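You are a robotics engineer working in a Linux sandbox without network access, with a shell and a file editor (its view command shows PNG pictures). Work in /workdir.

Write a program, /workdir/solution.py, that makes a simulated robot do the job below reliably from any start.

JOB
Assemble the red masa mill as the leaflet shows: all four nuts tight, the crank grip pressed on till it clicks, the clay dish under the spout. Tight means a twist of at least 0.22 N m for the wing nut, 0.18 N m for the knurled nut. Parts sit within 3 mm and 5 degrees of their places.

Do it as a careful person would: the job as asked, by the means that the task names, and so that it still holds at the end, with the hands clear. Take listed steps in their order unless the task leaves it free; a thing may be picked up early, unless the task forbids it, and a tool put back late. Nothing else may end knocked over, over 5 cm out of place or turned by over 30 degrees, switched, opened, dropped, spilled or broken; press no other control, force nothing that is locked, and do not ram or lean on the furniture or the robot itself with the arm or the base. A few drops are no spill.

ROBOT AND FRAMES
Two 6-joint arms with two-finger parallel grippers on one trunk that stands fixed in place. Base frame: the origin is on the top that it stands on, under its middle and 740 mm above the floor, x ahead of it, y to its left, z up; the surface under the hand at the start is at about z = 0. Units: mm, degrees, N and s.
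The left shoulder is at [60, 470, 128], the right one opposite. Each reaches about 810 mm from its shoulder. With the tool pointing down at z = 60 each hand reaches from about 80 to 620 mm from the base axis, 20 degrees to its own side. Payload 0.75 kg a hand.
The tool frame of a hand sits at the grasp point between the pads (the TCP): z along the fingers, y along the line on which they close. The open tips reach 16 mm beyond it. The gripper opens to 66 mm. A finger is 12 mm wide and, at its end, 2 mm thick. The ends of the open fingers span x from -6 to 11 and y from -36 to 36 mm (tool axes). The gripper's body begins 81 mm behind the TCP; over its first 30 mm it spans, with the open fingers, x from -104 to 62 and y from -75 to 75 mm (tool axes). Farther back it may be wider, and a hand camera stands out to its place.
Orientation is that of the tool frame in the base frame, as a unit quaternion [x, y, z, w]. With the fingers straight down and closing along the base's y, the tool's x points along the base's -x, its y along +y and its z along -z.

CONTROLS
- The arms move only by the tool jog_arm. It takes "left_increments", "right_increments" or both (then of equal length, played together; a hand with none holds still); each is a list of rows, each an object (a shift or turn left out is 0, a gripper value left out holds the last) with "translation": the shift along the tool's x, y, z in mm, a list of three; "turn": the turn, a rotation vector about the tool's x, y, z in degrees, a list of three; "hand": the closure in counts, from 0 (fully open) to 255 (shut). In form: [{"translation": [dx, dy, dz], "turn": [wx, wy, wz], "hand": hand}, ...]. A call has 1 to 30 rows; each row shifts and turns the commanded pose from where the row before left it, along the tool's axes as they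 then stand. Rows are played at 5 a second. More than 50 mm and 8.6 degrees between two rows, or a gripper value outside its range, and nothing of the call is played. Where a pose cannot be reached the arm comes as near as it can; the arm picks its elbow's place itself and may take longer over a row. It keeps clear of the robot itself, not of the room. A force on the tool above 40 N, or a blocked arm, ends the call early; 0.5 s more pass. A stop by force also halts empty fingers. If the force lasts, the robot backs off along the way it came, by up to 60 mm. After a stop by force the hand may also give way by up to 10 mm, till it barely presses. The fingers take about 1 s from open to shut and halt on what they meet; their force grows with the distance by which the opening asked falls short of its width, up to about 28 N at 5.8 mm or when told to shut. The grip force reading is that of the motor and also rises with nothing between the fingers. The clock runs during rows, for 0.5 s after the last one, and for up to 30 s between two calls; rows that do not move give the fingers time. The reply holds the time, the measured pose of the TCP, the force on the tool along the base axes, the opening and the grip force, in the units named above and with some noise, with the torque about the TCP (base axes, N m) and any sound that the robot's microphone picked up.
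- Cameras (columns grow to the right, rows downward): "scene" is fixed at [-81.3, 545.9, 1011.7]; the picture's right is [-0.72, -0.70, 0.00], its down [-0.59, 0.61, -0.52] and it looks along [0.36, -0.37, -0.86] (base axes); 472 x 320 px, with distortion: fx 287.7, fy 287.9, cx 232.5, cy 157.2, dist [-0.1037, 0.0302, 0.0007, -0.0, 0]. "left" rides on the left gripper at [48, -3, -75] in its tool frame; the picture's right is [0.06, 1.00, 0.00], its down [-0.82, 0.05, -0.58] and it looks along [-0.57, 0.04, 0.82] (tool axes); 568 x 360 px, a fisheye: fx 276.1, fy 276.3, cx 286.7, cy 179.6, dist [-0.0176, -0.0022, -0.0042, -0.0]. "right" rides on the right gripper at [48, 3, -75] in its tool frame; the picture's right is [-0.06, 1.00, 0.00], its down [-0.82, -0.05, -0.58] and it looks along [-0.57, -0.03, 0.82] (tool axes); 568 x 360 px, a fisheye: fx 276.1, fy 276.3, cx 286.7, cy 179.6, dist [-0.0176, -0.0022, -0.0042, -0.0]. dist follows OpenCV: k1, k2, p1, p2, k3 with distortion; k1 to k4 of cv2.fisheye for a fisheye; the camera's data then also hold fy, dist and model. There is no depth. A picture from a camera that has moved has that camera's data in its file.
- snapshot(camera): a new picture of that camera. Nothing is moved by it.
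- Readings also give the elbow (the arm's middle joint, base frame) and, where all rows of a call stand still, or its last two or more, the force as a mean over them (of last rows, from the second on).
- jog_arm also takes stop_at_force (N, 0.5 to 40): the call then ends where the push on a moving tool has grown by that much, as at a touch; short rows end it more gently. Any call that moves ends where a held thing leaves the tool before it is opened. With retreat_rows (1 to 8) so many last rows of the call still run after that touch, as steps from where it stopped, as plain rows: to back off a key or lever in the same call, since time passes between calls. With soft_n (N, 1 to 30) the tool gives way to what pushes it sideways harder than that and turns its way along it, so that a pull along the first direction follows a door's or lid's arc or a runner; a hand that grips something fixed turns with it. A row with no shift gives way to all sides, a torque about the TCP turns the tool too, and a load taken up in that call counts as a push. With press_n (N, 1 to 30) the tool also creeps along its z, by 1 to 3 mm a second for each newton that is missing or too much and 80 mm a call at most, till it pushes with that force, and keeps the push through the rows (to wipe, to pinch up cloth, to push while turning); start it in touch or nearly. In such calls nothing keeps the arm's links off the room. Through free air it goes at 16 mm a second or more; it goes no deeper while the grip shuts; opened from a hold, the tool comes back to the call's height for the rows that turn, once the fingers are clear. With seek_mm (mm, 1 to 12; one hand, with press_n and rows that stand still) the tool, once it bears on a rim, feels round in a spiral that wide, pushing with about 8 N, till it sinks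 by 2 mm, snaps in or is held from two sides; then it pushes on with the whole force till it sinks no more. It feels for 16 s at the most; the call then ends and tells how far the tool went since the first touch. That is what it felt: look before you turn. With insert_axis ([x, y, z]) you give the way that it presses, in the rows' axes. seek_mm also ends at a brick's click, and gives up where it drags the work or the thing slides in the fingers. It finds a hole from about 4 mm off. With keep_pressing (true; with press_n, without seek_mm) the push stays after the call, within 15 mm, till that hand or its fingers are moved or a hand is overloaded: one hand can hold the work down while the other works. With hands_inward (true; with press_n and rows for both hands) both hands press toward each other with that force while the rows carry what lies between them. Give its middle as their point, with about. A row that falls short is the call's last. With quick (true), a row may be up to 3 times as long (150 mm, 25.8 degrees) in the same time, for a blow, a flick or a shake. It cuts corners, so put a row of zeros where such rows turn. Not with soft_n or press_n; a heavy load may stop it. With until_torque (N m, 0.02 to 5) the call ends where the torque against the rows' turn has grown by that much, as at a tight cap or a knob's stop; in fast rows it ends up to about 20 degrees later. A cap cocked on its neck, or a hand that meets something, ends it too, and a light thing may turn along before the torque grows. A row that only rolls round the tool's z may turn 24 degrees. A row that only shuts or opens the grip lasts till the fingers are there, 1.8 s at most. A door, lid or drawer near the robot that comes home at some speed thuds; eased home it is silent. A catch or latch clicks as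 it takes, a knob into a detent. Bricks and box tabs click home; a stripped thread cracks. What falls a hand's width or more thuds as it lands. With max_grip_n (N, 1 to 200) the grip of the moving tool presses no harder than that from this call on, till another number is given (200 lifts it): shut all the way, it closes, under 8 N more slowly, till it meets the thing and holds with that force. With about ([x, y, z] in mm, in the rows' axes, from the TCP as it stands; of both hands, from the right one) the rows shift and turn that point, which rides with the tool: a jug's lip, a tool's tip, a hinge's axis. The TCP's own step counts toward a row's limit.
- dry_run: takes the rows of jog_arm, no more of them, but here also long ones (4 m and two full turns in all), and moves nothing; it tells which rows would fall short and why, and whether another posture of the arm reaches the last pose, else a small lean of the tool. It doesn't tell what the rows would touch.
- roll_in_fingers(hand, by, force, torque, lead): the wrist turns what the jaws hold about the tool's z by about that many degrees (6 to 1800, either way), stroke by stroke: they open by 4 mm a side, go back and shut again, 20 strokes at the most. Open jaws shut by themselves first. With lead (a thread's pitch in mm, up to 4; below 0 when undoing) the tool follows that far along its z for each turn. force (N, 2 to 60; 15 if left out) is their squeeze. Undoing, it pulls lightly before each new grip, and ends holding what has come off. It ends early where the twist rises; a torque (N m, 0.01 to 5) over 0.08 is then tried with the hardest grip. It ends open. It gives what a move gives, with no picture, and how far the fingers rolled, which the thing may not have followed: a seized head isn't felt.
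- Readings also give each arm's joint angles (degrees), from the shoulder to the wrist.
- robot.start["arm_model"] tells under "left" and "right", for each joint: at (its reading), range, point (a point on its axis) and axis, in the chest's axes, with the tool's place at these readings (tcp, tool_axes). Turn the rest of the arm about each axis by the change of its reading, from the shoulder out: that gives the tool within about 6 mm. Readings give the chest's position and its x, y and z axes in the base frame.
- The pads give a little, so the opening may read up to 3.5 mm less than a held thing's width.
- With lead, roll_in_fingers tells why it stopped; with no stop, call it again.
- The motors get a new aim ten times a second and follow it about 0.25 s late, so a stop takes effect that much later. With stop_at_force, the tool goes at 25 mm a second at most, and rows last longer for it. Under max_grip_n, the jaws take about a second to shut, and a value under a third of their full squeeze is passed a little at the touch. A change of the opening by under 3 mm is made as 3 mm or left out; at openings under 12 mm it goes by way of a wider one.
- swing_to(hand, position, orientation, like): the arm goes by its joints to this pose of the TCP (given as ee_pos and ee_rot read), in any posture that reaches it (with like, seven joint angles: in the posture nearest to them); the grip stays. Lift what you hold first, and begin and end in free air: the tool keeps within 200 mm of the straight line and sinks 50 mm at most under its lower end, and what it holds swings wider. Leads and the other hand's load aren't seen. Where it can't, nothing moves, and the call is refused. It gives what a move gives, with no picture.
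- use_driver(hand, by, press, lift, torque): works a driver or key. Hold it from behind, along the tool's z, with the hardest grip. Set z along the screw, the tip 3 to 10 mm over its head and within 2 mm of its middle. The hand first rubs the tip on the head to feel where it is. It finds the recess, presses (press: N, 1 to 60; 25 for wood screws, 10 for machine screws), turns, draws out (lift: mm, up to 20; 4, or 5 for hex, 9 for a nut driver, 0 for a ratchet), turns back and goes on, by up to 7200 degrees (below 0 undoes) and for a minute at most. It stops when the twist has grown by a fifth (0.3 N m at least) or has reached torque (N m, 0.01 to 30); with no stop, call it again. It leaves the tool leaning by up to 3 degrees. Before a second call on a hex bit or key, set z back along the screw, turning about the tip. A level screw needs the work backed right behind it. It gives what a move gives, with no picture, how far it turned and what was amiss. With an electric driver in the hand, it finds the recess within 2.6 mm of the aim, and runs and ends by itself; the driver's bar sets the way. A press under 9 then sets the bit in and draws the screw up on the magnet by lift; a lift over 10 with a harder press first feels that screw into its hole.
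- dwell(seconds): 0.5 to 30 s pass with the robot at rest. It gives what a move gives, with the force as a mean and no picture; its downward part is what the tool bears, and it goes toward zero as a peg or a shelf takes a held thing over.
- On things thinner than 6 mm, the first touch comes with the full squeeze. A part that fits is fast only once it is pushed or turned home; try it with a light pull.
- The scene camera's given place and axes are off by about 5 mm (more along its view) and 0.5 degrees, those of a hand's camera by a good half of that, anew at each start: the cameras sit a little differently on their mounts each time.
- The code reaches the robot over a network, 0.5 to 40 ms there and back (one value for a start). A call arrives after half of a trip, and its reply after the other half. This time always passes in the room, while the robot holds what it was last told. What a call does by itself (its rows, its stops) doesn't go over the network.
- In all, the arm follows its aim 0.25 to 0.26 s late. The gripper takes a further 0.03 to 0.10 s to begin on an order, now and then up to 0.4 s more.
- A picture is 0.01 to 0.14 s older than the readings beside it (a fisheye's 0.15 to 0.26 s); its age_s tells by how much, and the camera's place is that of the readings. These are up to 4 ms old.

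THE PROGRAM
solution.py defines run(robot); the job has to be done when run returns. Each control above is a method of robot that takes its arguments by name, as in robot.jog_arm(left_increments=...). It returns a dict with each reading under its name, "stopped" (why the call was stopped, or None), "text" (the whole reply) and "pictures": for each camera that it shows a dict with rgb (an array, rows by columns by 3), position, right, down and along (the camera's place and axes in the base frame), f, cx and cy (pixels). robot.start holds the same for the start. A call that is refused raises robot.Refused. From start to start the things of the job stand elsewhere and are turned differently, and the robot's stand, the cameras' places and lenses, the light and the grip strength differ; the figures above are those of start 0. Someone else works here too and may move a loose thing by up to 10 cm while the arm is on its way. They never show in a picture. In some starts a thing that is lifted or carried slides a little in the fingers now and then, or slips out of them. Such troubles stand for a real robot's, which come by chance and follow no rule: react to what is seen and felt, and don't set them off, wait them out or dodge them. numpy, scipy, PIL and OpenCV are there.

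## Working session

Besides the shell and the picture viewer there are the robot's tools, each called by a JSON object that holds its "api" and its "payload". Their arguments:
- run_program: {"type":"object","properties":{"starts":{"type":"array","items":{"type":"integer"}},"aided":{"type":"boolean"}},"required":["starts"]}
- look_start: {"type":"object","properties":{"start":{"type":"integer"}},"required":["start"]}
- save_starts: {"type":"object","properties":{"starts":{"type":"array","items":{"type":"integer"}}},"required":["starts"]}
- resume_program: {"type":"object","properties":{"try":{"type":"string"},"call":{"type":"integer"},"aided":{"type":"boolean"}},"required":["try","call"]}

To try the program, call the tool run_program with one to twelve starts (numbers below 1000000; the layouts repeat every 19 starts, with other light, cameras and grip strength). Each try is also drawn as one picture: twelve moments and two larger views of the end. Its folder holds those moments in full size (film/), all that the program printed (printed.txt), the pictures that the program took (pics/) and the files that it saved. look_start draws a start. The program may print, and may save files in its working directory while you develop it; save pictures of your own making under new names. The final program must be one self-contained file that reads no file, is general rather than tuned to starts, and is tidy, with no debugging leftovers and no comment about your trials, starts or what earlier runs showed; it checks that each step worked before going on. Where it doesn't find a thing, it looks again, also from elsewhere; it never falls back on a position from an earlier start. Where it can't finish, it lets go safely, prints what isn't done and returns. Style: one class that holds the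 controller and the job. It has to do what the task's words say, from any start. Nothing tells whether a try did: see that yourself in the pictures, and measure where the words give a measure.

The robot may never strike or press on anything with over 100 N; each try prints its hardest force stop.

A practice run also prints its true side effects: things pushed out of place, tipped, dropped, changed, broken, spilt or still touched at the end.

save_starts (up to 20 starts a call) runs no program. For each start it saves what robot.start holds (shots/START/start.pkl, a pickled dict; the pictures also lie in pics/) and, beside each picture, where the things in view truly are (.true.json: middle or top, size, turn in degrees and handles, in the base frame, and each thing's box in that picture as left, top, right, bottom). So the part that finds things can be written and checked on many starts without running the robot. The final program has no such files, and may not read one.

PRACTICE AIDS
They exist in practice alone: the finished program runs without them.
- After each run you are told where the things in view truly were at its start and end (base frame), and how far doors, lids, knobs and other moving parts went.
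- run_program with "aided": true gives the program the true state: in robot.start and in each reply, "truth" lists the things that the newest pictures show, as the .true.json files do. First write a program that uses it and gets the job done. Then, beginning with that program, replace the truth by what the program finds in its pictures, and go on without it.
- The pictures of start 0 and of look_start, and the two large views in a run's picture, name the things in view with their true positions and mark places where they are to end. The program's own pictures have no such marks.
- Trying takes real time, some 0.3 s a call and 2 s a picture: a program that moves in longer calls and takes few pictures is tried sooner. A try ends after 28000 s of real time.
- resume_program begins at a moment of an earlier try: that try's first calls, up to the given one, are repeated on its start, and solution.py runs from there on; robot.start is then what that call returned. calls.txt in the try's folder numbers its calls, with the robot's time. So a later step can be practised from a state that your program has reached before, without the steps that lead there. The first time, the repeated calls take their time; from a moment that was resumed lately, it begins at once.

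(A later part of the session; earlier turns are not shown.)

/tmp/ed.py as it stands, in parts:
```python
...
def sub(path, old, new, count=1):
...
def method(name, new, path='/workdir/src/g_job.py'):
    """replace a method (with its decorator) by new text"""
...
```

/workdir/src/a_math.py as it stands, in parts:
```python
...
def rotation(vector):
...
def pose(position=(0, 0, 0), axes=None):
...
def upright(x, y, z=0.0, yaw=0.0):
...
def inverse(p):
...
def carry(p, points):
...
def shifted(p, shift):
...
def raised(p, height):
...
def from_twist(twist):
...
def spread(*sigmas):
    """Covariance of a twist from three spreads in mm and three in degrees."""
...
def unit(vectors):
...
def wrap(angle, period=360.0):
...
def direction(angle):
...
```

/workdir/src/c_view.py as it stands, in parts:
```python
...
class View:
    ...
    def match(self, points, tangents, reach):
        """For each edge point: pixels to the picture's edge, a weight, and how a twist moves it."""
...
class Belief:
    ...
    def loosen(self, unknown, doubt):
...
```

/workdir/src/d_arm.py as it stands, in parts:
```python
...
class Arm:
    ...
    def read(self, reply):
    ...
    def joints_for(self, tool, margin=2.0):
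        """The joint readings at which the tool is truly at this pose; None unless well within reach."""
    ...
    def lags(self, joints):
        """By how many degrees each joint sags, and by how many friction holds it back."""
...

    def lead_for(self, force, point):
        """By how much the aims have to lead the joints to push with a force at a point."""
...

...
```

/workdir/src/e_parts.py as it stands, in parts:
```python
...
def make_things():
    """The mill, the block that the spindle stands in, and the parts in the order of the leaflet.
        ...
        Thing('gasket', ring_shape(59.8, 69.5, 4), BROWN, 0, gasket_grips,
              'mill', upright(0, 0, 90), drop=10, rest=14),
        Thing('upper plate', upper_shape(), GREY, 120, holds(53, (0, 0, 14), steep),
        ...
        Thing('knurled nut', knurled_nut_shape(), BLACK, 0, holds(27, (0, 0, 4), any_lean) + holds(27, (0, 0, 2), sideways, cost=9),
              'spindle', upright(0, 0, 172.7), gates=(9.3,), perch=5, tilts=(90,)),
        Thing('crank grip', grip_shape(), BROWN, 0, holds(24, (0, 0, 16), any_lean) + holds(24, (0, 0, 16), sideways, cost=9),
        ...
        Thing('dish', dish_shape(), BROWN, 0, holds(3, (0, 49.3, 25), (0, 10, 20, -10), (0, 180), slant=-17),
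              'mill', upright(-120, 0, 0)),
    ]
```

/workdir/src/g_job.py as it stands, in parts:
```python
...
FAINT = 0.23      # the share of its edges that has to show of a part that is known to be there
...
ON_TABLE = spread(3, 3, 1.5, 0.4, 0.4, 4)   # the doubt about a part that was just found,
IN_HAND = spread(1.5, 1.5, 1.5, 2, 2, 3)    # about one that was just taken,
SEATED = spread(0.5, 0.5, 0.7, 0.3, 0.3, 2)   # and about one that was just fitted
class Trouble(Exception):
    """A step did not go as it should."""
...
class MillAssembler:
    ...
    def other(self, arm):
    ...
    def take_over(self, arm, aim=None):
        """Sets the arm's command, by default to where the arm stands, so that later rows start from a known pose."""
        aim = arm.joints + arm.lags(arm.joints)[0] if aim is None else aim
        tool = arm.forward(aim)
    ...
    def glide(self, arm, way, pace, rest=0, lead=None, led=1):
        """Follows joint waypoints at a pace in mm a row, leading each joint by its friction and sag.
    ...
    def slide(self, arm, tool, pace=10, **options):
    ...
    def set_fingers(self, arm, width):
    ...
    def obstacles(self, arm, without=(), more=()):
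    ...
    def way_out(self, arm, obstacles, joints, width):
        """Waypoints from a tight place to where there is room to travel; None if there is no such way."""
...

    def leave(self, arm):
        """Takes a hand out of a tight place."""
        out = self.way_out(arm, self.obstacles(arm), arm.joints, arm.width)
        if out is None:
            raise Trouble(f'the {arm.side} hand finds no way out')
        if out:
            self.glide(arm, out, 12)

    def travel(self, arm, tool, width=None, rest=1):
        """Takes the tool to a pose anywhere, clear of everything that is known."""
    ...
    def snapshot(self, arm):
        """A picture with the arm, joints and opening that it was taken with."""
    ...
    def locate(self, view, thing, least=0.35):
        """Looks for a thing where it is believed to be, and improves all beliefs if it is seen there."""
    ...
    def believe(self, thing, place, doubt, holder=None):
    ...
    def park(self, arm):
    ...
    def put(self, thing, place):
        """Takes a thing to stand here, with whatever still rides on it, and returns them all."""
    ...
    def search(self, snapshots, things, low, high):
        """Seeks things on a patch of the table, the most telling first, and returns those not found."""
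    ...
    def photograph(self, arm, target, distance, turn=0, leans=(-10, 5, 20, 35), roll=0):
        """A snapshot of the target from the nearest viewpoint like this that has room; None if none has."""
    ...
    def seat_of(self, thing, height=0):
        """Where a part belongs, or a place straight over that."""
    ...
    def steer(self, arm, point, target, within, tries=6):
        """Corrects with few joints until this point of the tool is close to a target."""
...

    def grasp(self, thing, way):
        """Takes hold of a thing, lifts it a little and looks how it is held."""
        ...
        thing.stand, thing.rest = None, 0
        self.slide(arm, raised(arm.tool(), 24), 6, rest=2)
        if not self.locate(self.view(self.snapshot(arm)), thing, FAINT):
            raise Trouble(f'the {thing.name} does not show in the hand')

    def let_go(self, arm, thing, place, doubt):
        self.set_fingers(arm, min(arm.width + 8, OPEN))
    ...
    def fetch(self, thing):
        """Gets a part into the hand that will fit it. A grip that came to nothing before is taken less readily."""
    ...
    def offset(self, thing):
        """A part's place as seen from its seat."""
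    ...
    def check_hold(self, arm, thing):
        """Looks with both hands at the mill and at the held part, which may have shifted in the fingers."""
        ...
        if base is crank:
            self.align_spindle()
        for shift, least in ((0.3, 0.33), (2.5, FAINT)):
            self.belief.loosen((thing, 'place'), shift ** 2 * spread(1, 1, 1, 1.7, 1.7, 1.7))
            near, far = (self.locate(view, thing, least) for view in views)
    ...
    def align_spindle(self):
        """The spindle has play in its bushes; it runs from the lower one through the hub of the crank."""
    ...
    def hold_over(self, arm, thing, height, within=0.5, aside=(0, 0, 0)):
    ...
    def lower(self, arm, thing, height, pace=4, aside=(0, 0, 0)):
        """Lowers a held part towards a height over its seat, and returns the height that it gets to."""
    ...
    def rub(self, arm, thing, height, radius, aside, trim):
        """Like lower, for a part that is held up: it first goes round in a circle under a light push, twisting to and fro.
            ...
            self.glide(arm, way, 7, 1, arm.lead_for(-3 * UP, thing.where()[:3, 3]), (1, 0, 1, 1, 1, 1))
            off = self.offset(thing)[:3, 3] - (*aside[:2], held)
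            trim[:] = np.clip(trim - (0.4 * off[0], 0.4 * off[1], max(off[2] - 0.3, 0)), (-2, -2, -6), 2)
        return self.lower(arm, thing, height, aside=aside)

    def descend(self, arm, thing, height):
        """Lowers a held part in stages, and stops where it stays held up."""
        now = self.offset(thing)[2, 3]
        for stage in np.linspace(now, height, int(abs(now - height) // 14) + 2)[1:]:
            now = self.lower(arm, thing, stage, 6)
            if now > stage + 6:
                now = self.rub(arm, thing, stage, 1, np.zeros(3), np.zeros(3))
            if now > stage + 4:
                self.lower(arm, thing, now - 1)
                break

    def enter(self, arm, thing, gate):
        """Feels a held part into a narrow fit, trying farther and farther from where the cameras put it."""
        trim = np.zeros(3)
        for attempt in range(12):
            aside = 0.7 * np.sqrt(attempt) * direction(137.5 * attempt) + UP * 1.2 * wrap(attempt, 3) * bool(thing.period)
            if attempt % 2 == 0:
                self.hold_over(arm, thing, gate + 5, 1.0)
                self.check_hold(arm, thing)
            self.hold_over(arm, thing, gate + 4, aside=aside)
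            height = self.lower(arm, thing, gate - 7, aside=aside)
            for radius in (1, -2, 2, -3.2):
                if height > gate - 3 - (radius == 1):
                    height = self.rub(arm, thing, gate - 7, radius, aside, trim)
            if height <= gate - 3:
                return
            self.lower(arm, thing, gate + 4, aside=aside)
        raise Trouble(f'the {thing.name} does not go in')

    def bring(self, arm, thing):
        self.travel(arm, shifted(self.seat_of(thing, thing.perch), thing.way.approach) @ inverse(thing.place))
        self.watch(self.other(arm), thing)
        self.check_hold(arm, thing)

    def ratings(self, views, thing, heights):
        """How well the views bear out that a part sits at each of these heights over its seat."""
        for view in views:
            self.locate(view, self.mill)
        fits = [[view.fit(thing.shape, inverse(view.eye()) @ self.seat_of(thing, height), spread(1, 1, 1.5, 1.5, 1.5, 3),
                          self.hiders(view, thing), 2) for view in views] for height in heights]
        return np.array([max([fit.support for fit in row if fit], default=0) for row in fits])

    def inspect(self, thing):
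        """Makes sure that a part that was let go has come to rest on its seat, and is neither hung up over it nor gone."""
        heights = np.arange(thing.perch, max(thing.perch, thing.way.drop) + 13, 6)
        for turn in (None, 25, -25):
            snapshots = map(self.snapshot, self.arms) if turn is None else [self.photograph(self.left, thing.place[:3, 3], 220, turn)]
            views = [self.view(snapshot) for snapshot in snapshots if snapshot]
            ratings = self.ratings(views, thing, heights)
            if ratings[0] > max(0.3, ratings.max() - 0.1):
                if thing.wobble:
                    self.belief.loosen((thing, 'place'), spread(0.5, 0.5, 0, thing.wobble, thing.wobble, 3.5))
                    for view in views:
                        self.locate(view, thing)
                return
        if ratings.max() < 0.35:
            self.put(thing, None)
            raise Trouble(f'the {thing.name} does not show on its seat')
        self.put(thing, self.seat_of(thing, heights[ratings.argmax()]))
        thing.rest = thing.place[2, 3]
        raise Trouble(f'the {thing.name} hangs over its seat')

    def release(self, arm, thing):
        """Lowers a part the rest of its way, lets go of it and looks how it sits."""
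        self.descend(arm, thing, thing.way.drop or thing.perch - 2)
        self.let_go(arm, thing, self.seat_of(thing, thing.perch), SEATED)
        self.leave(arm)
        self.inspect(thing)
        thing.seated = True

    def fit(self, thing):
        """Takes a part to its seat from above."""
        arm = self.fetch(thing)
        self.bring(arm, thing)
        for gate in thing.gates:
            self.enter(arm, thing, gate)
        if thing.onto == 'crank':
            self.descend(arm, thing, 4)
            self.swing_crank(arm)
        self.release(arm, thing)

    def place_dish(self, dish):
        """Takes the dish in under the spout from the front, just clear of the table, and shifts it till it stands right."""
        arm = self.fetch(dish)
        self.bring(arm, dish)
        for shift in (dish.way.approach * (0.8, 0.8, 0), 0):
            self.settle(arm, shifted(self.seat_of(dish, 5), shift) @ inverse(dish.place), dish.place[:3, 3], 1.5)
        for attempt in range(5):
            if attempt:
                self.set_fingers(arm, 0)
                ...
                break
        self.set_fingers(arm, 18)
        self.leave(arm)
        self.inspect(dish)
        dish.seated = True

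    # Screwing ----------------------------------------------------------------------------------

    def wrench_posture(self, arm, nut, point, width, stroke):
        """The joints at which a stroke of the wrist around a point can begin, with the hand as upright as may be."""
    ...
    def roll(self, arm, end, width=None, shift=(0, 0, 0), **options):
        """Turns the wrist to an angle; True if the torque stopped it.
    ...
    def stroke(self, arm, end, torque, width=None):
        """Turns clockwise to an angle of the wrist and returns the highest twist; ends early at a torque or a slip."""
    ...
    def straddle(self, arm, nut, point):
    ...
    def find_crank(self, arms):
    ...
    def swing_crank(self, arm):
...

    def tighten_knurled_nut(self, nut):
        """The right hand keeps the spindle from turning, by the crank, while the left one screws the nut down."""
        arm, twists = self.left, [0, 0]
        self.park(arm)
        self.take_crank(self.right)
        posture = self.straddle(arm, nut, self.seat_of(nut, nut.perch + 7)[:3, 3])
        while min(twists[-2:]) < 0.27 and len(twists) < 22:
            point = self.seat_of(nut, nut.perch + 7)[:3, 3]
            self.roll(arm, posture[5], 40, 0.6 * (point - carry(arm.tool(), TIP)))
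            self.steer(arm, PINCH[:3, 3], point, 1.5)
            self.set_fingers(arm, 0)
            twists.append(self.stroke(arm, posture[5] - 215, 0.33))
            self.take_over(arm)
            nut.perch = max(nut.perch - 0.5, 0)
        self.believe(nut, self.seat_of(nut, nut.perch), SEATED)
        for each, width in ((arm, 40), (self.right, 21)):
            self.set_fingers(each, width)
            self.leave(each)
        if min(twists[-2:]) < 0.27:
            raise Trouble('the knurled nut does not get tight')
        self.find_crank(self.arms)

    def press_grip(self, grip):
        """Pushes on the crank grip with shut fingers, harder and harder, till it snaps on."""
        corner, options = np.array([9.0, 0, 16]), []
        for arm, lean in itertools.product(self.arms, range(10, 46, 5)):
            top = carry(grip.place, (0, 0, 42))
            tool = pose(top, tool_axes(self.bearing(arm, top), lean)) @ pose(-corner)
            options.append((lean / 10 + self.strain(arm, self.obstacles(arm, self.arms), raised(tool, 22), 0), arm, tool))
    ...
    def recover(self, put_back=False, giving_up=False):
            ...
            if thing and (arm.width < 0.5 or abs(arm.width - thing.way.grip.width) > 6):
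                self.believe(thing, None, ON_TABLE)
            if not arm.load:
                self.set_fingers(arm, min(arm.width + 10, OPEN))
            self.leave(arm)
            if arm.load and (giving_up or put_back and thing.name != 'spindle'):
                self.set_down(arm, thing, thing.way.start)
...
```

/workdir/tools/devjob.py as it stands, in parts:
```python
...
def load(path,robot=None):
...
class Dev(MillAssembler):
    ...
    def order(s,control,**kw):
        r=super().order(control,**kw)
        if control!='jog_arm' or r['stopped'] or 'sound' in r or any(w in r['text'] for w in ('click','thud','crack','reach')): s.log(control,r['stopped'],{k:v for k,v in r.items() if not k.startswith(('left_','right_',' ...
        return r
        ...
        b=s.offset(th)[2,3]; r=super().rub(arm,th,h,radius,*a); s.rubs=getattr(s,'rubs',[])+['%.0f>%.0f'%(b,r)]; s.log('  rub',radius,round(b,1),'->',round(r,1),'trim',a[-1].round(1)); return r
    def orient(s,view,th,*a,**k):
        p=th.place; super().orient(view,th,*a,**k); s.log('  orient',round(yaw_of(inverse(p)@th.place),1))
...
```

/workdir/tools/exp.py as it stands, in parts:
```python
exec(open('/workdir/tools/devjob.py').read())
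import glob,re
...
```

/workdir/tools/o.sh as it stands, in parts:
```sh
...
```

```bash
cd /workdir; cp -r src old/src_060; cat tools/ed.py; cat > /tmp/e1.py <<'E'
exec(open('/workdir/tools/ed.py').read())
method('leave','''    def leave(self, arm):
        """Takes a hand out of a tight place; where no way out is clear, it first backs off a little."""
        for _ in range(5):
            out = self.way_out(arm, self.obstacles(arm), arm.joints, arm.width)
            if out is not None:
                return self.glide(arm, out, 12) if out else None
            self.slide(arm, shifted(arm.tool(), 9 * unit(UP - arm.tool()[:3, 2] * (arm.load is None))), 6)
        raise Trouble(f'the {arm.side} hand finds no way out')
''')
sub(G,'''        self.slide(arm, raised(arm.tool(), 24), 6, rest=2)
        if not self.locate(self.view(self.snapshot(arm)), thing, FAINT):
''','''        self.slide(arm, raised(arm.tool(), 24), 6, rest=2)
        view = self.view(self.snapshot(arm))
        self.allow_for_slip([view], thing)
        if not self.locate(view, thing, FAINT):
''')
sub(G,'''    def grasp(self, thing, way):''','''    def allow_for_slip(self, views, thing):
        """If a held part shows poorly, tries out how it may have slid down and swung between the fingers."""
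        tool, hiders = thing.holder.tool(), [self.hiders(view, thing) for view in views]

        def rating(place):
            fits = [view.fit(thing.shape, inverse(view.eye()) @ tool @ place, IN_HAND, others, 2) for view, others in zip(views, hiders)]
            return np.mean([fit.support for fit in fits if fit] or [0])

        if (unmoved := rating(thing.place)) < 0.42:
            places = [PINCH @ pose((0, 0, 0), rotation((0, swing * DEG, 0))) @ pose(-slide * tool[2, :3] * (1, 0, 1))
                      @ inverse(PINCH) @ thing.place for slide in range(-5, 21, 5) for swing in range(-21, 22, 7)]
            place = max(places, key=rating)
            if rating(place) > max(unmoved + 0.12, 0.4):
                self.believe(thing, place, 2 * IN_HAND, thing.holder)

    def grasp(self, thing, way):''')
sub(G,'''            self.align_spindle()
        for shift, least''','''            self.align_spindle()
        self.allow_for_slip(views, thing)
        for shift, least''')
sub(G,'''            off = self.offset(thing)[:3, 3] - (*aside[:2], held)
''','''            self.belief.loosen((thing, 'place'), spread(0.3, 0.3, 1.2, 0.8, 0.8, 0.5))
            off = self.offset(thing)[:3, 3] - (*aside[:2], held)
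''')
method('descend','''    def descend(self, arm, thing, height):
        """Lowers a held part in stages, stops where it stays held up, and returns the height that it gets to."""
        now = self.offset(thing)[2, 3]
        for stage in np.linspace(now, height, int(abs(now - height) // 14) + 2)[1:]:
            now = self.lower(arm, thing, stage, 6)
            if now > stage + 6:
                now = self.rub(arm, thing, stage, 1, np.zeros(3), np.zeros(3))
            if now > stage + 4:
                return self.lower(arm, thing, now - 1)
        return now
''')
method('enter','''    def enter(self, arm, thing, gate):
        """Feels a held part into a narrow fit, trying farther and farther from where the cameras put it.

        A part that only crept down is looked at again, as it may have slid up in the fingers instead."""
        trim = np.zeros(3)
        for attempt in range(9):
            aside = 0.8 * np.sqrt(attempt) * direction(137.5 * attempt) + UP * 1.2 * wrap(attempt, 3) * bool(thing.period)
            self.hold_over(arm, thing, gate + 5, 1.0)
            self.check_hold(arm, thing)
            self.hold_over(arm, thing, gate + 4, aside=aside)
            heights = [self.lower(arm, thing, gate - 7, aside=aside)]
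            for radius in (1, -2, 2, -3.2):
                if heights[-1] > gate - 3 - (radius == 1):
                    heights.append(self.rub(arm, thing, gate - 7, radius, aside, trim))
            if len(heights) > 2 and gate - 3 >= heights[-1] > heights[-2] - 2:
                self.check_hold(arm, thing)
            if self.offset(thing)[2, 3] <= gate - 3:
                return
            self.lower(arm, thing, gate + 4, aside=aside)
        raise Trouble(f'the {thing.name} does not go in')

    def insert(self, arm, thing):
        """Takes a held part down to where it is let go; if it sticks on the way, it enters its last fit anew."""
        goal, gates = thing.way.drop or thing.perch - 2, thing.gates
        for slack in (6, 7.5, 9, 10.5):
            for gate in gates:
                self.enter(arm, thing, gate)
            if thing.onto == 'crank' and self.descend(arm, thing, 4) < 11:
                self.swing_crank(arm)
            if self.descend(arm, thing, goal) < goal + slack:
                return
            gates = gates[-1:]
        raise Trouble(f'the {thing.name} sticks above its seat')
''')
method('inspect','''    def inspect(self, thing):
        """Makes sure that a part that was let go has come to rest on its seat, and is neither hung up over it nor gone."""
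        heights = list(range(round(thing.perch), round(max(thing.perch, thing.way.drop)) + 13, 6))
        heights += [gate for gate in thing.gates if gate > heights[-1] + 3]
        ratings = np.zeros(len(heights))
        for turn in (None, 25, -25):
            snapshots = map(self.snapshot, self.arms) if turn is None else [self.photograph(self.left, thing.place[:3, 3], 220, turn)]
            views = [self.view(snapshot) for snapshot in snapshots if snapshot]
            ratings = np.maximum(ratings, self.ratings(views, thing, heights))
            if ratings[0] > max(0.3, ratings.max() - 0.1):
                break
        else:
            self.put(thing, self.seat_of(thing, heights[ratings.argmax()]) if ratings.max() > 0.35 else None)
            self.unseat(thing)
        if thing.leeway is not None:
            self.belief.loosen((thing, 'place'), thing.leeway)
            for view in views:
                self.locate(view, thing)
        if not thing.gates and np.linalg.norm(self.offset(thing)[:2, 3]) > 2.5:
            self.unseat(thing)

    @staticmethod
    def unseat(thing):
        """A part that has missed its seat has to be taken again from where it is."""
        thing.seated, thing.rest = False, 0 if thing.place is None else thing.place[2, 3]
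        raise Trouble(f'the {thing.name} has not come to rest on its seat')
''')
method('release','')
method('fit','''    def fit(self, thing):
        """Takes a part to its seat from above, unless it has been let go there, and looks how it sits."""
        if not thing.seated:
            arm = self.fetch(thing)
            self.bring(arm, thing)
            self.insert(arm, thing)
            self.let_go(arm, thing, self.seat_of(thing, thing.perch), SEATED)
            thing.seated = True
            self.leave(arm)
        self.inspect(thing)
''')
sub(G,'''        arm = self.fetch(dish)
        self.bring(arm, dish)
''','''        if dish.seated:
            return self.inspect(dish)
        arm = self.fetch(dish)
        self.bring(arm, dish)
''')
sub(G,'''        self.set_fingers(arm, 18)
        self.leave(arm)
        self.inspect(dish)
        dish.seated = True
''','''        dish.seated = True
        self.set_fingers(arm, 18)
        self.leave(arm)
        self.inspect(dish)
''')
method('tighten_knurled_nut','''    def tighten_knurled_nut(self, nut):
        """The right hand keeps the spindle from turning, by the crank, while the left one screws the nut down."""
        arm, twists = self.left, [0, 0]
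        if nut.doubted:
            self.fit(nut)
        nut.doubted = True
        self.park(arm)
        self.take_crank(self.right)
        posture = self.straddle(arm, nut, self.seat_of(nut, nut.perch + 7)[:3, 3])
        while min(twists[-2:]) < 0.27 and len(twists) < 20:
            point = self.seat_of(nut, nut.perch + 7)[:3, 3]
            self.roll(arm, posture[5], 40, 0.6 * (point - carry(arm.tool(), TIP)))
            self.steer(arm, PINCH[:3, 3], point, 1.5)
            self.take_over(arm, -3 * UP)
            self.set_fingers(arm, 0)
            if not 22 < arm.width < 30:
                raise Trouble('the knurled nut is not between the fingers')
            twists.append(self.stroke(arm, posture[5] - 215, 0.33))
            self.take_over(arm)
            nut.perch = max(nut.perch - 0.5, 0)
            self.believe(nut, self.seat_of(nut, nut.perch), SEATED)
        for each, width in ((arm, 40), (self.right, 21)):
            self.set_fingers(each, width)
            self.leave(each)
        if min(twists[-2:]) < 0.27:
            raise Trouble('the knurled nut does not get tight')
        self.find_crank(self.arms)
''')
sub(G,'''                self.believe(thing, None, ON_TABLE)
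''','''                thing.seated = thing.way.final and np.linalg.norm(self.offset(thing)[:2, 3]) < 10
                self.believe(thing, self.seat_of(thing, thing.perch) if thing.seated else None, SEATED)
''')
E
python /tmp/e1.py; grep -n "take_over" src/g_job.py; grep -n "wobble" src/*.py
```

```text
import re
def sub(path, old, new, count=1):
    t=open(path).read(); assert t.count(old)>=1, (path, old[:60]); assert count==0 or t.count(old)==count, (t.count(old), old[:60])
    open(path,'w').write(t.replace(old,new))
def method(name, new, path='/workdir/src/g_job.py'):
    """replace a method (with its decorator) by new text"""
    t=open(path).read()
    m=re.search(r'(    @[\w.()=]+\n)?    def '+name+r'\(.*?(?=\n\n    (def |@|# )|\n\n\n|\n?\Z)',t,re.S); assert m,name
    open(path,'w').write(t[:m.start()]+new.strip('\n')+t[m.end():] if new.strip() else t[:m.start()]+t[m.end():].lstrip('\n'))
G='/workdir/src/g_job.py'
86:    def take_over(self, arm, aim=None):
113:                self.take_over(arm)
503:            self.take_over(arm)
1011:            self.take_over(arm)
1015:            self.take_over(arm, arm.aim)
1056:        self.take_over(arm)
1080:                self.take_over(arm)
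1099:            self.take_over(arm)
1135:        self.take_over(arm)
1150:            self.take_over(arm, -3 * UP)
1155:            self.take_over(arm)
1178:        self.take_over(arm)
1195:            self.take_over(arm)
src/e_parts.py:151:    wobble: float = 0           # by how many degrees it may lean on its seat
src/e_parts.py:201:              'mill', upright(0, 0, 49, 28), SQUARE, (21.5,), wobble=1.5, stand=('block', upright(0, 0, 7)), tilts=(90,)),
src/e_parts.py:221:              'spindle', upright(0, 0, 155.7), SQUARE, (26.3, 10.7), wobble=2),
```

```bash
cd /workdir; cat > /tmp/e2.py <<'E'
exec(open('/workdir/tools/ed.py').read())
P='/workdir/src/e_parts.py'
sub(G,'''        if nut.doubted:
            self.fit(nut)
        nut.doubted = True
''','''        self.fit(nut)
''')
sub(G,"self.take_over(arm, -3 * UP)","self.take_over(arm, arm.idle_aim() + arm.lead_for(-3 * UP, point))")
sub(G,"aim = arm.joints + arm.lags(arm.joints)[0] if aim is None else aim","aim = arm.idle_aim() if aim is None else aim")
sub('/workdir/src/d_arm.py','''    def lead_for(''','''    def idle_aim(self):
        """The aim under which the arm stays where it is, with no push from its motors either way."""
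        return self.joints + self.lags(self.joints)[0]

    def lead_for(''')
sub(G,"for attempt in range(5):\n            try:","for attempt in range(6):\n            try:")
sub(P,"    wobble: float = 0           # by how many degrees it may lean on its seat","    leeway: np.ndarray = None   # how it may lean or shift on its seat")
sub(P,"SQUARE, (21.5,), wobble=1.5, stand=('block', upright(0, 0, 7)), tilts=(90,)),","SQUARE, (21.5,), leeway=spread(0.5, 0.5, 0, 1.5, 1.5, 3.5),\n              stand=('block', upright(0, 0, 7)), tilts=(90,)),")
sub(P,"wobble=2)","leeway=spread(0.5, 0.5, 0, 2, 2, 3.5))")
sub(P,"drop=10, rest=14)","drop=10, leeway=spread(2.5, 2.5, 1, 0.7, 0.7, 0), rest=14)")
sub(P,"'mill', upright(-120, 0, 0))","'mill', upright(-120, 0, 0), leeway=spread(2, 2, 0.5, 0.3, 0.3, 0))")
sub(P,"gates=(9.3,)","gates=(11.3,)")
D='/workdir/tools/devjob.py'
sub(D,'''    def orient(s,view''','''    def allow_for_slip(s,views,th):
        p=th.place; t=time.process_time(); super().allow_for_slip(views,th)
        if th.place is not p: s.say(' SLIP',tw(th.place@inverse(p)))
        if time.process_time()-t>0.5: s.log('slip search %.1f s'%(time.process_time()-t))
    def orient(s,view''')
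sub(D,'''        r=super().order(control,**kw)
''','''        if s.robot.real>getattr(s,'limit',4200): raise RuntimeError('out of real time')
        r=super().order(control,**kw)
''')
E
python /tmp/e2.py; cat > tools/t2.py <<'E'
# offline test of allow_for_slip on the first check_hold of each part
exec(open('/workdir/tools/exp.py').read())
import sys
def pics(run):
    calls=[int(l.split()[0]) for l in open(f'/workdir/runs/{run}/calls.txt') if 'snapshot' in l]
    P=sorted([p for p in glob.glob(f'/workdir/runs/{run}/pics/*.png') if '/000_' not in p],key=lambda p:int(p.split('/')[-1].split('_')[0]))
    return dict(zip(calls,P))
for run in sys.argv[1:]:
    PP=pics(run); L=open(f'/workdir/runs/{run}/log.txt').read().split('\n'); ck=0; state=None
    for i,l in enumerate(L):
        m=re.search(r'# ck (\d+)',l)
        if m: ck=int(m.group(1))
        m=re.match(r'\[\d+ \d+s\] # ([a-z ]+?) \[.*\] ([lr]) ',l)
        if m: part,side=m.groups(); state='stage' not in l and 'plan'
        m=re.match(r'\[\d+ \d+s\] held (\S+) \[(.*)\]',l)
        if m and state: state='held'; width=float(m.group(1)); held=np.array(m.group(2).split(),float)
        m=re.match(r'\[(\d+) \d+s\] fit (\d+) ([lr]) '+(part if state else 'xx'),l)
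        if m and state=='held':
            state=None; n=int(m.group(1))
            try: s=Dev.resume(types.SimpleNamespace(start=pickle.load(open(glob.glob('/workdir/shots/*/start.pkl')[0],'rb')),Refused=Exception),f'/workdir/runs/{run}/ck_{ck+1:02d}.pkl')
            except FileNotFoundError: continue
            s.say=lambda *a:print('   ',*a,end=''); s.log=lambda *a:None
            th=[t for t in s.things if t.name==part and t.way][-1]; arm=th.way.arm; arm.width=width; s.other(arm).width=66
            views=[]
            for k in (n-1,n):
                v,j=load_view(s,PP[k]); v.arm.joints=j; v.arm.bias=np.eye(4); views.append(v)
            s.believe(th,inverse(th.way.grip.tool)@from_twist(np.r_[held[:3],held[3:]*DEG]),IN_HAND,arm)
            t=time.process_time(); print(run[-2:],part,end=''); s.allow_for_slip(views,th); print('  %.1fs'%(time.process_time()-t),end=' | ')
    print()
E
cd v; python ../tools/t2.py 060_start23 060_start22 060_start25 060_start30 060_start29 2>&1 | tail -20
```

```text
23 bronze bush  0.2s | 23 spindle     SLIP [16.1 -0.   7.9 -0.  14.  -0. ]  11.6s | 
22 bronze bush  0.2s | 22 spindle  0.4s | 22 wiper  0.2s | 22 grinding plate  0.2s | 22 worm  0.1s | 22 gasket  0.2s | 22 upper plate  0.3s | 22 wing nut  0.2s | 22 wing nut  0.2s | 22 wing nut  0.2s | 22 hopper  0.3s | 22 bridge  0.4s | 22 nylon bush  0.2s | 22 crank  0.3s | 22 washer  0.1s | 22 knurled nut  0.1s | 22 crank grip  0.2s | 22 dish  0.2s | 
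25 bronze bush  0.2s | 25 spindle  0.4s | 25 wiper  0.2s | 25 grinding plate  0.2s | 25 worm  0.2s | 25 gasket  0.2s | 25 upper plate  0.2s | 25 wing nut  0.2s | 25 wing nut  4.3s | 25 wing nut  0.1s | 25 hopper  0.3s | 25 bridge  0.4s | 25 nylon bush  0.2s | 25 crank  0.3s | 25 washer  0.1s | 25 knurled nut  0.1s | 25 crank grip  0.1s | 25 dish  0.2s | 
30 bronze bush  0.1s | 30 spindle  0.3s | 30 wiper  0.3s | 30 grinding plate  0.2s | 30 worm  0.2s | 30 gasket  0.2s | 30 upper plate  0.4s | 30 wing nut  0.2s | 30 wing nut  0.2s | 30 wing nut  0.2s | 30 hopper  0.3s | 30 bridge  0.4s | 30 nylon bush  0.1s | 30 crank  0.2s | 30 washer  0.1s | 30 knurled nut  0.2s | 30 crank grip  0.2s | 30 dish  0.3s | 
29 bronze bush  0.2s | 29 spindle  0.3s | 29 wiper  0.3s | 29 grinding plate  0.2s | 29 worm  0.2s | 29 gasket  0.2s | Traceback (most recent call last):
  File "/workdir/v/../tools/t2.py", line 26, in <module>
    v,j=load_view(s,PP[k]); v.arm.joints=j; v.arm.bias=np.eye(4); views.append(v)
                    ~~^^^
KeyError: 335
```

```bash
cd /workdir; tools/o.sh 060_start29 190 | sed -n '/upper plate \[/,/wing nut \[/p'; tools/o.sh 060_start29 190 | sed -n '/bridge \[/,$p' | head -24; grep -E "^\[(94[0-9]|95[0-4]) " runs/060_start29/log.txt | cut -c1-170; cat solution.py
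```

```text
[292 474s] upper plate [447. 354.] l 1.4 -45@105 -> -45@-15 drop 0 
[296 488s] FIND upper plate
[300 494s] found [360.8 311.8 0.1] yaw 87.8 tilt 0.1
[300 494s] upper plate [361. 312.] l 1.1 -45@-152 -> -45@0 drop 0 
Trouble: the left arm stopped: stopped in row 6 (left hand): the held thing left the tool; the commanded pose is now the measured one
[307 505s] RECOVER {'put_back': False} [(0, 'upper plate'), (65.8, None)]
[311 508s] FIND upper plate
[336 546s] found [359.6 312.9 -1.1] yaw 2.3 tilt 0.1
[336 546s] upper plate [360. 313.] l 1.4 -45@-118 -> -45@0 drop 0 
[368 608s] gate 45 mv 18 42>42 42>39 [-0.2 0.7 39.1 0.3 0.3 -0.1]
[377 616s] gate 22 mv 7 [-0.7 0.3 16.5 -0. 0.2 0.]
[379 619s] down -2 [-0.3 -0. 0.3 -0.1 0.1 -0.1] [-1.3, 0.1, -1.2]
[383 621s] ratings [61 60 36]
[383 621s] inspect [0. 0. 0. 0. 0. 0.] [([389, 101], [94, 124], 30, 0)]
[383 621s] wing nut [237. 48.] l 2.5 10@-44 -> 10@-45 drop 0 
[923 1576s] bridge [539. -81.] r 10.8 45@79 -> 45@60 drop 0 
[948 1620s] gate 18 mv 9 18>14 [-1.9 -0.8 14.5 -0.2 -0. 0.]
[953 1632s] down -2 10>10 [-1.5 -2.2 11.1 0.1 -0.3 -0.5] [-1.8, -4.4, -3.4]
[957 1634s] ratings [40 59 63]
[959 1639s] ratings [23 64 64]
[961 1644s] ratings [20 35 39]
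Trouble: the bridge hangs over its seat
[961 1644s] RECOVER {'put_back': False} [(65.8, None), (44.4, None)]
[966 1648s] bridge [403. 92.] l 1.7 10@-90 -> 10@-90 drop 0 
Trouble: the left arm cannot reach its goal
[977 1664s] RECOVER {'put_back': True} [(36, 'bridge'), (54.2, None)]
Trouble: the left arm stopped: stopped in row 4 (left hand): the held thing left the tool; the commanded pose is now the measured one
[980 1667s] RECOVER {'put_back': False} [(0, 'bridge'), (54.2, None)]
[984 1671s] FIND bridge
Trouble: the bridge is nowhere to be seen
[1009 1710s] RECOVER {'put_back': True} [(65.8, None), (64.4, None)]
[1013 1716s] FIND bridge
Trouble: the bridge is nowhere to be seen
[1037 1753s] RECOVER {'giving_up': True} [(65.8, None), (64.4, None)]
[944 1610s] fit 943 r mill OK sup 0.69 n 21 sur 0.0 d [-0.  0. -0. -0.  0.  0.] dist 256
[944 1610s] fit 944 l mill OK sup 0.38 n 75 sur 0.2 d [-0.1 -0.1 -0.   0.   0.  -0. ] dist 375
[944 1610s] fit 943 r bridge OK sup 0.59 n 410 sur 0.7 d [-0.6  0.4  0.3 -0.4 -0.3  0.2] dist 97
[944 1610s] fit 944 l bridge OK sup 0.58 n 283 sur 2.1 d [ 0.3  0.5 -0.8 -0.   0.2  0.1] dist 248
[946 1613s]   lower 11 [ 0.3 -0.2 22.1 -0.8  0.1  0.3] -> [ 0.4 -0.1 17.8 -0.5 -0.6  0.1] [1.5 0.2 3.8]
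[948 1620s]   lower 11 [-1.9 -0.7 14.8 -0.2 -0.   0.1] -> [-1.9 -0.8 14.5 -0.2 -0.   0. ] [-1.  -3.8 -0.2]
[948 1620s]   rub 1 17.8 -> 14.5 trim [0.8 0.3 0. ]
[948 1620s] #  gate 18 moves 9 18>14 [-1.9 -0.8 14.5 -0.2 -0.   0. ]
[949 1621s]   lower 6.2 [-1.9 -0.8 14.5 -0.2 -0.   0. ] -> [-1.6 -2.1 10.2 -0.5 -0.2 -0. ] [-1.4 -4.4  7.4]
[950 1623s]   lower -2.0 [-1.6 -2.1 10.2 -0.5 -0.2 -0. ] -> [-1.5 -2.6 10.3 -1.1 -0.8  0. ] [-0.5 -4.9 12.2]
[952 1631s]   lower -2.0 [-1.6 -2.6 10.3 -0.3 -0.4  0.3] -> [-1.5 -3.7 10.1 -1.1 -1.   0.3] [-1.4 -4.3 13. ]
[952 1631s]   rub 1 10.3 -> 10.1 trim [0.7 1.  0. ]
[953 1632s]   lower 9.1 [-1.5 -3.7 10.1 -1.1 -1.   0.3] -> [-1.5 -2.2 11.1  0.1 -0.3 -0.5] [-1.8 -4.4 -3.4]
[953 1632s] #  down -2 10>10 [-1.5 -2.2 11.1  0.1 -0.3 -0.5] [-1.8, -4.4, -3.4]
exec(open('/workdir/tools/exp.py').read(),globals())
@quiet
def run(robot,box):
    s=box['s']=Dev(robot); s.run()
```

```bash
cd /workdir; cat > /tmp/e3.py <<'E'
exec(open('/workdir/tools/ed.py').read())
sub(G,'''        self.travel(arm, shifted(self.seat_of(thing, thing.perch), thing.way.approach) @ inverse(thing.place))
''','''        goal = shifted(self.seat_of(thing, thing.perch), thing.way.approach)
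        tool = goal @ inverse(thing.place)
        self.travel(arm, goal @ thing.way.grip.tool if arm.joints_for(tool, 0) is None else tool)
''')
sub(G,"put_back and thing.name != 'spindle'):","put_back and thing.name != 'spindle' and thing.way.start[2, 3] < 45):")
E
python /tmp/e3.py; python -c "
exec(open('/workdir/tools/exp.py').read())
print(len(make_things()))"; python -m pyflakes --version 2>&1 | head -1
```

```text
20
python3.13: No module named pyflakes
```

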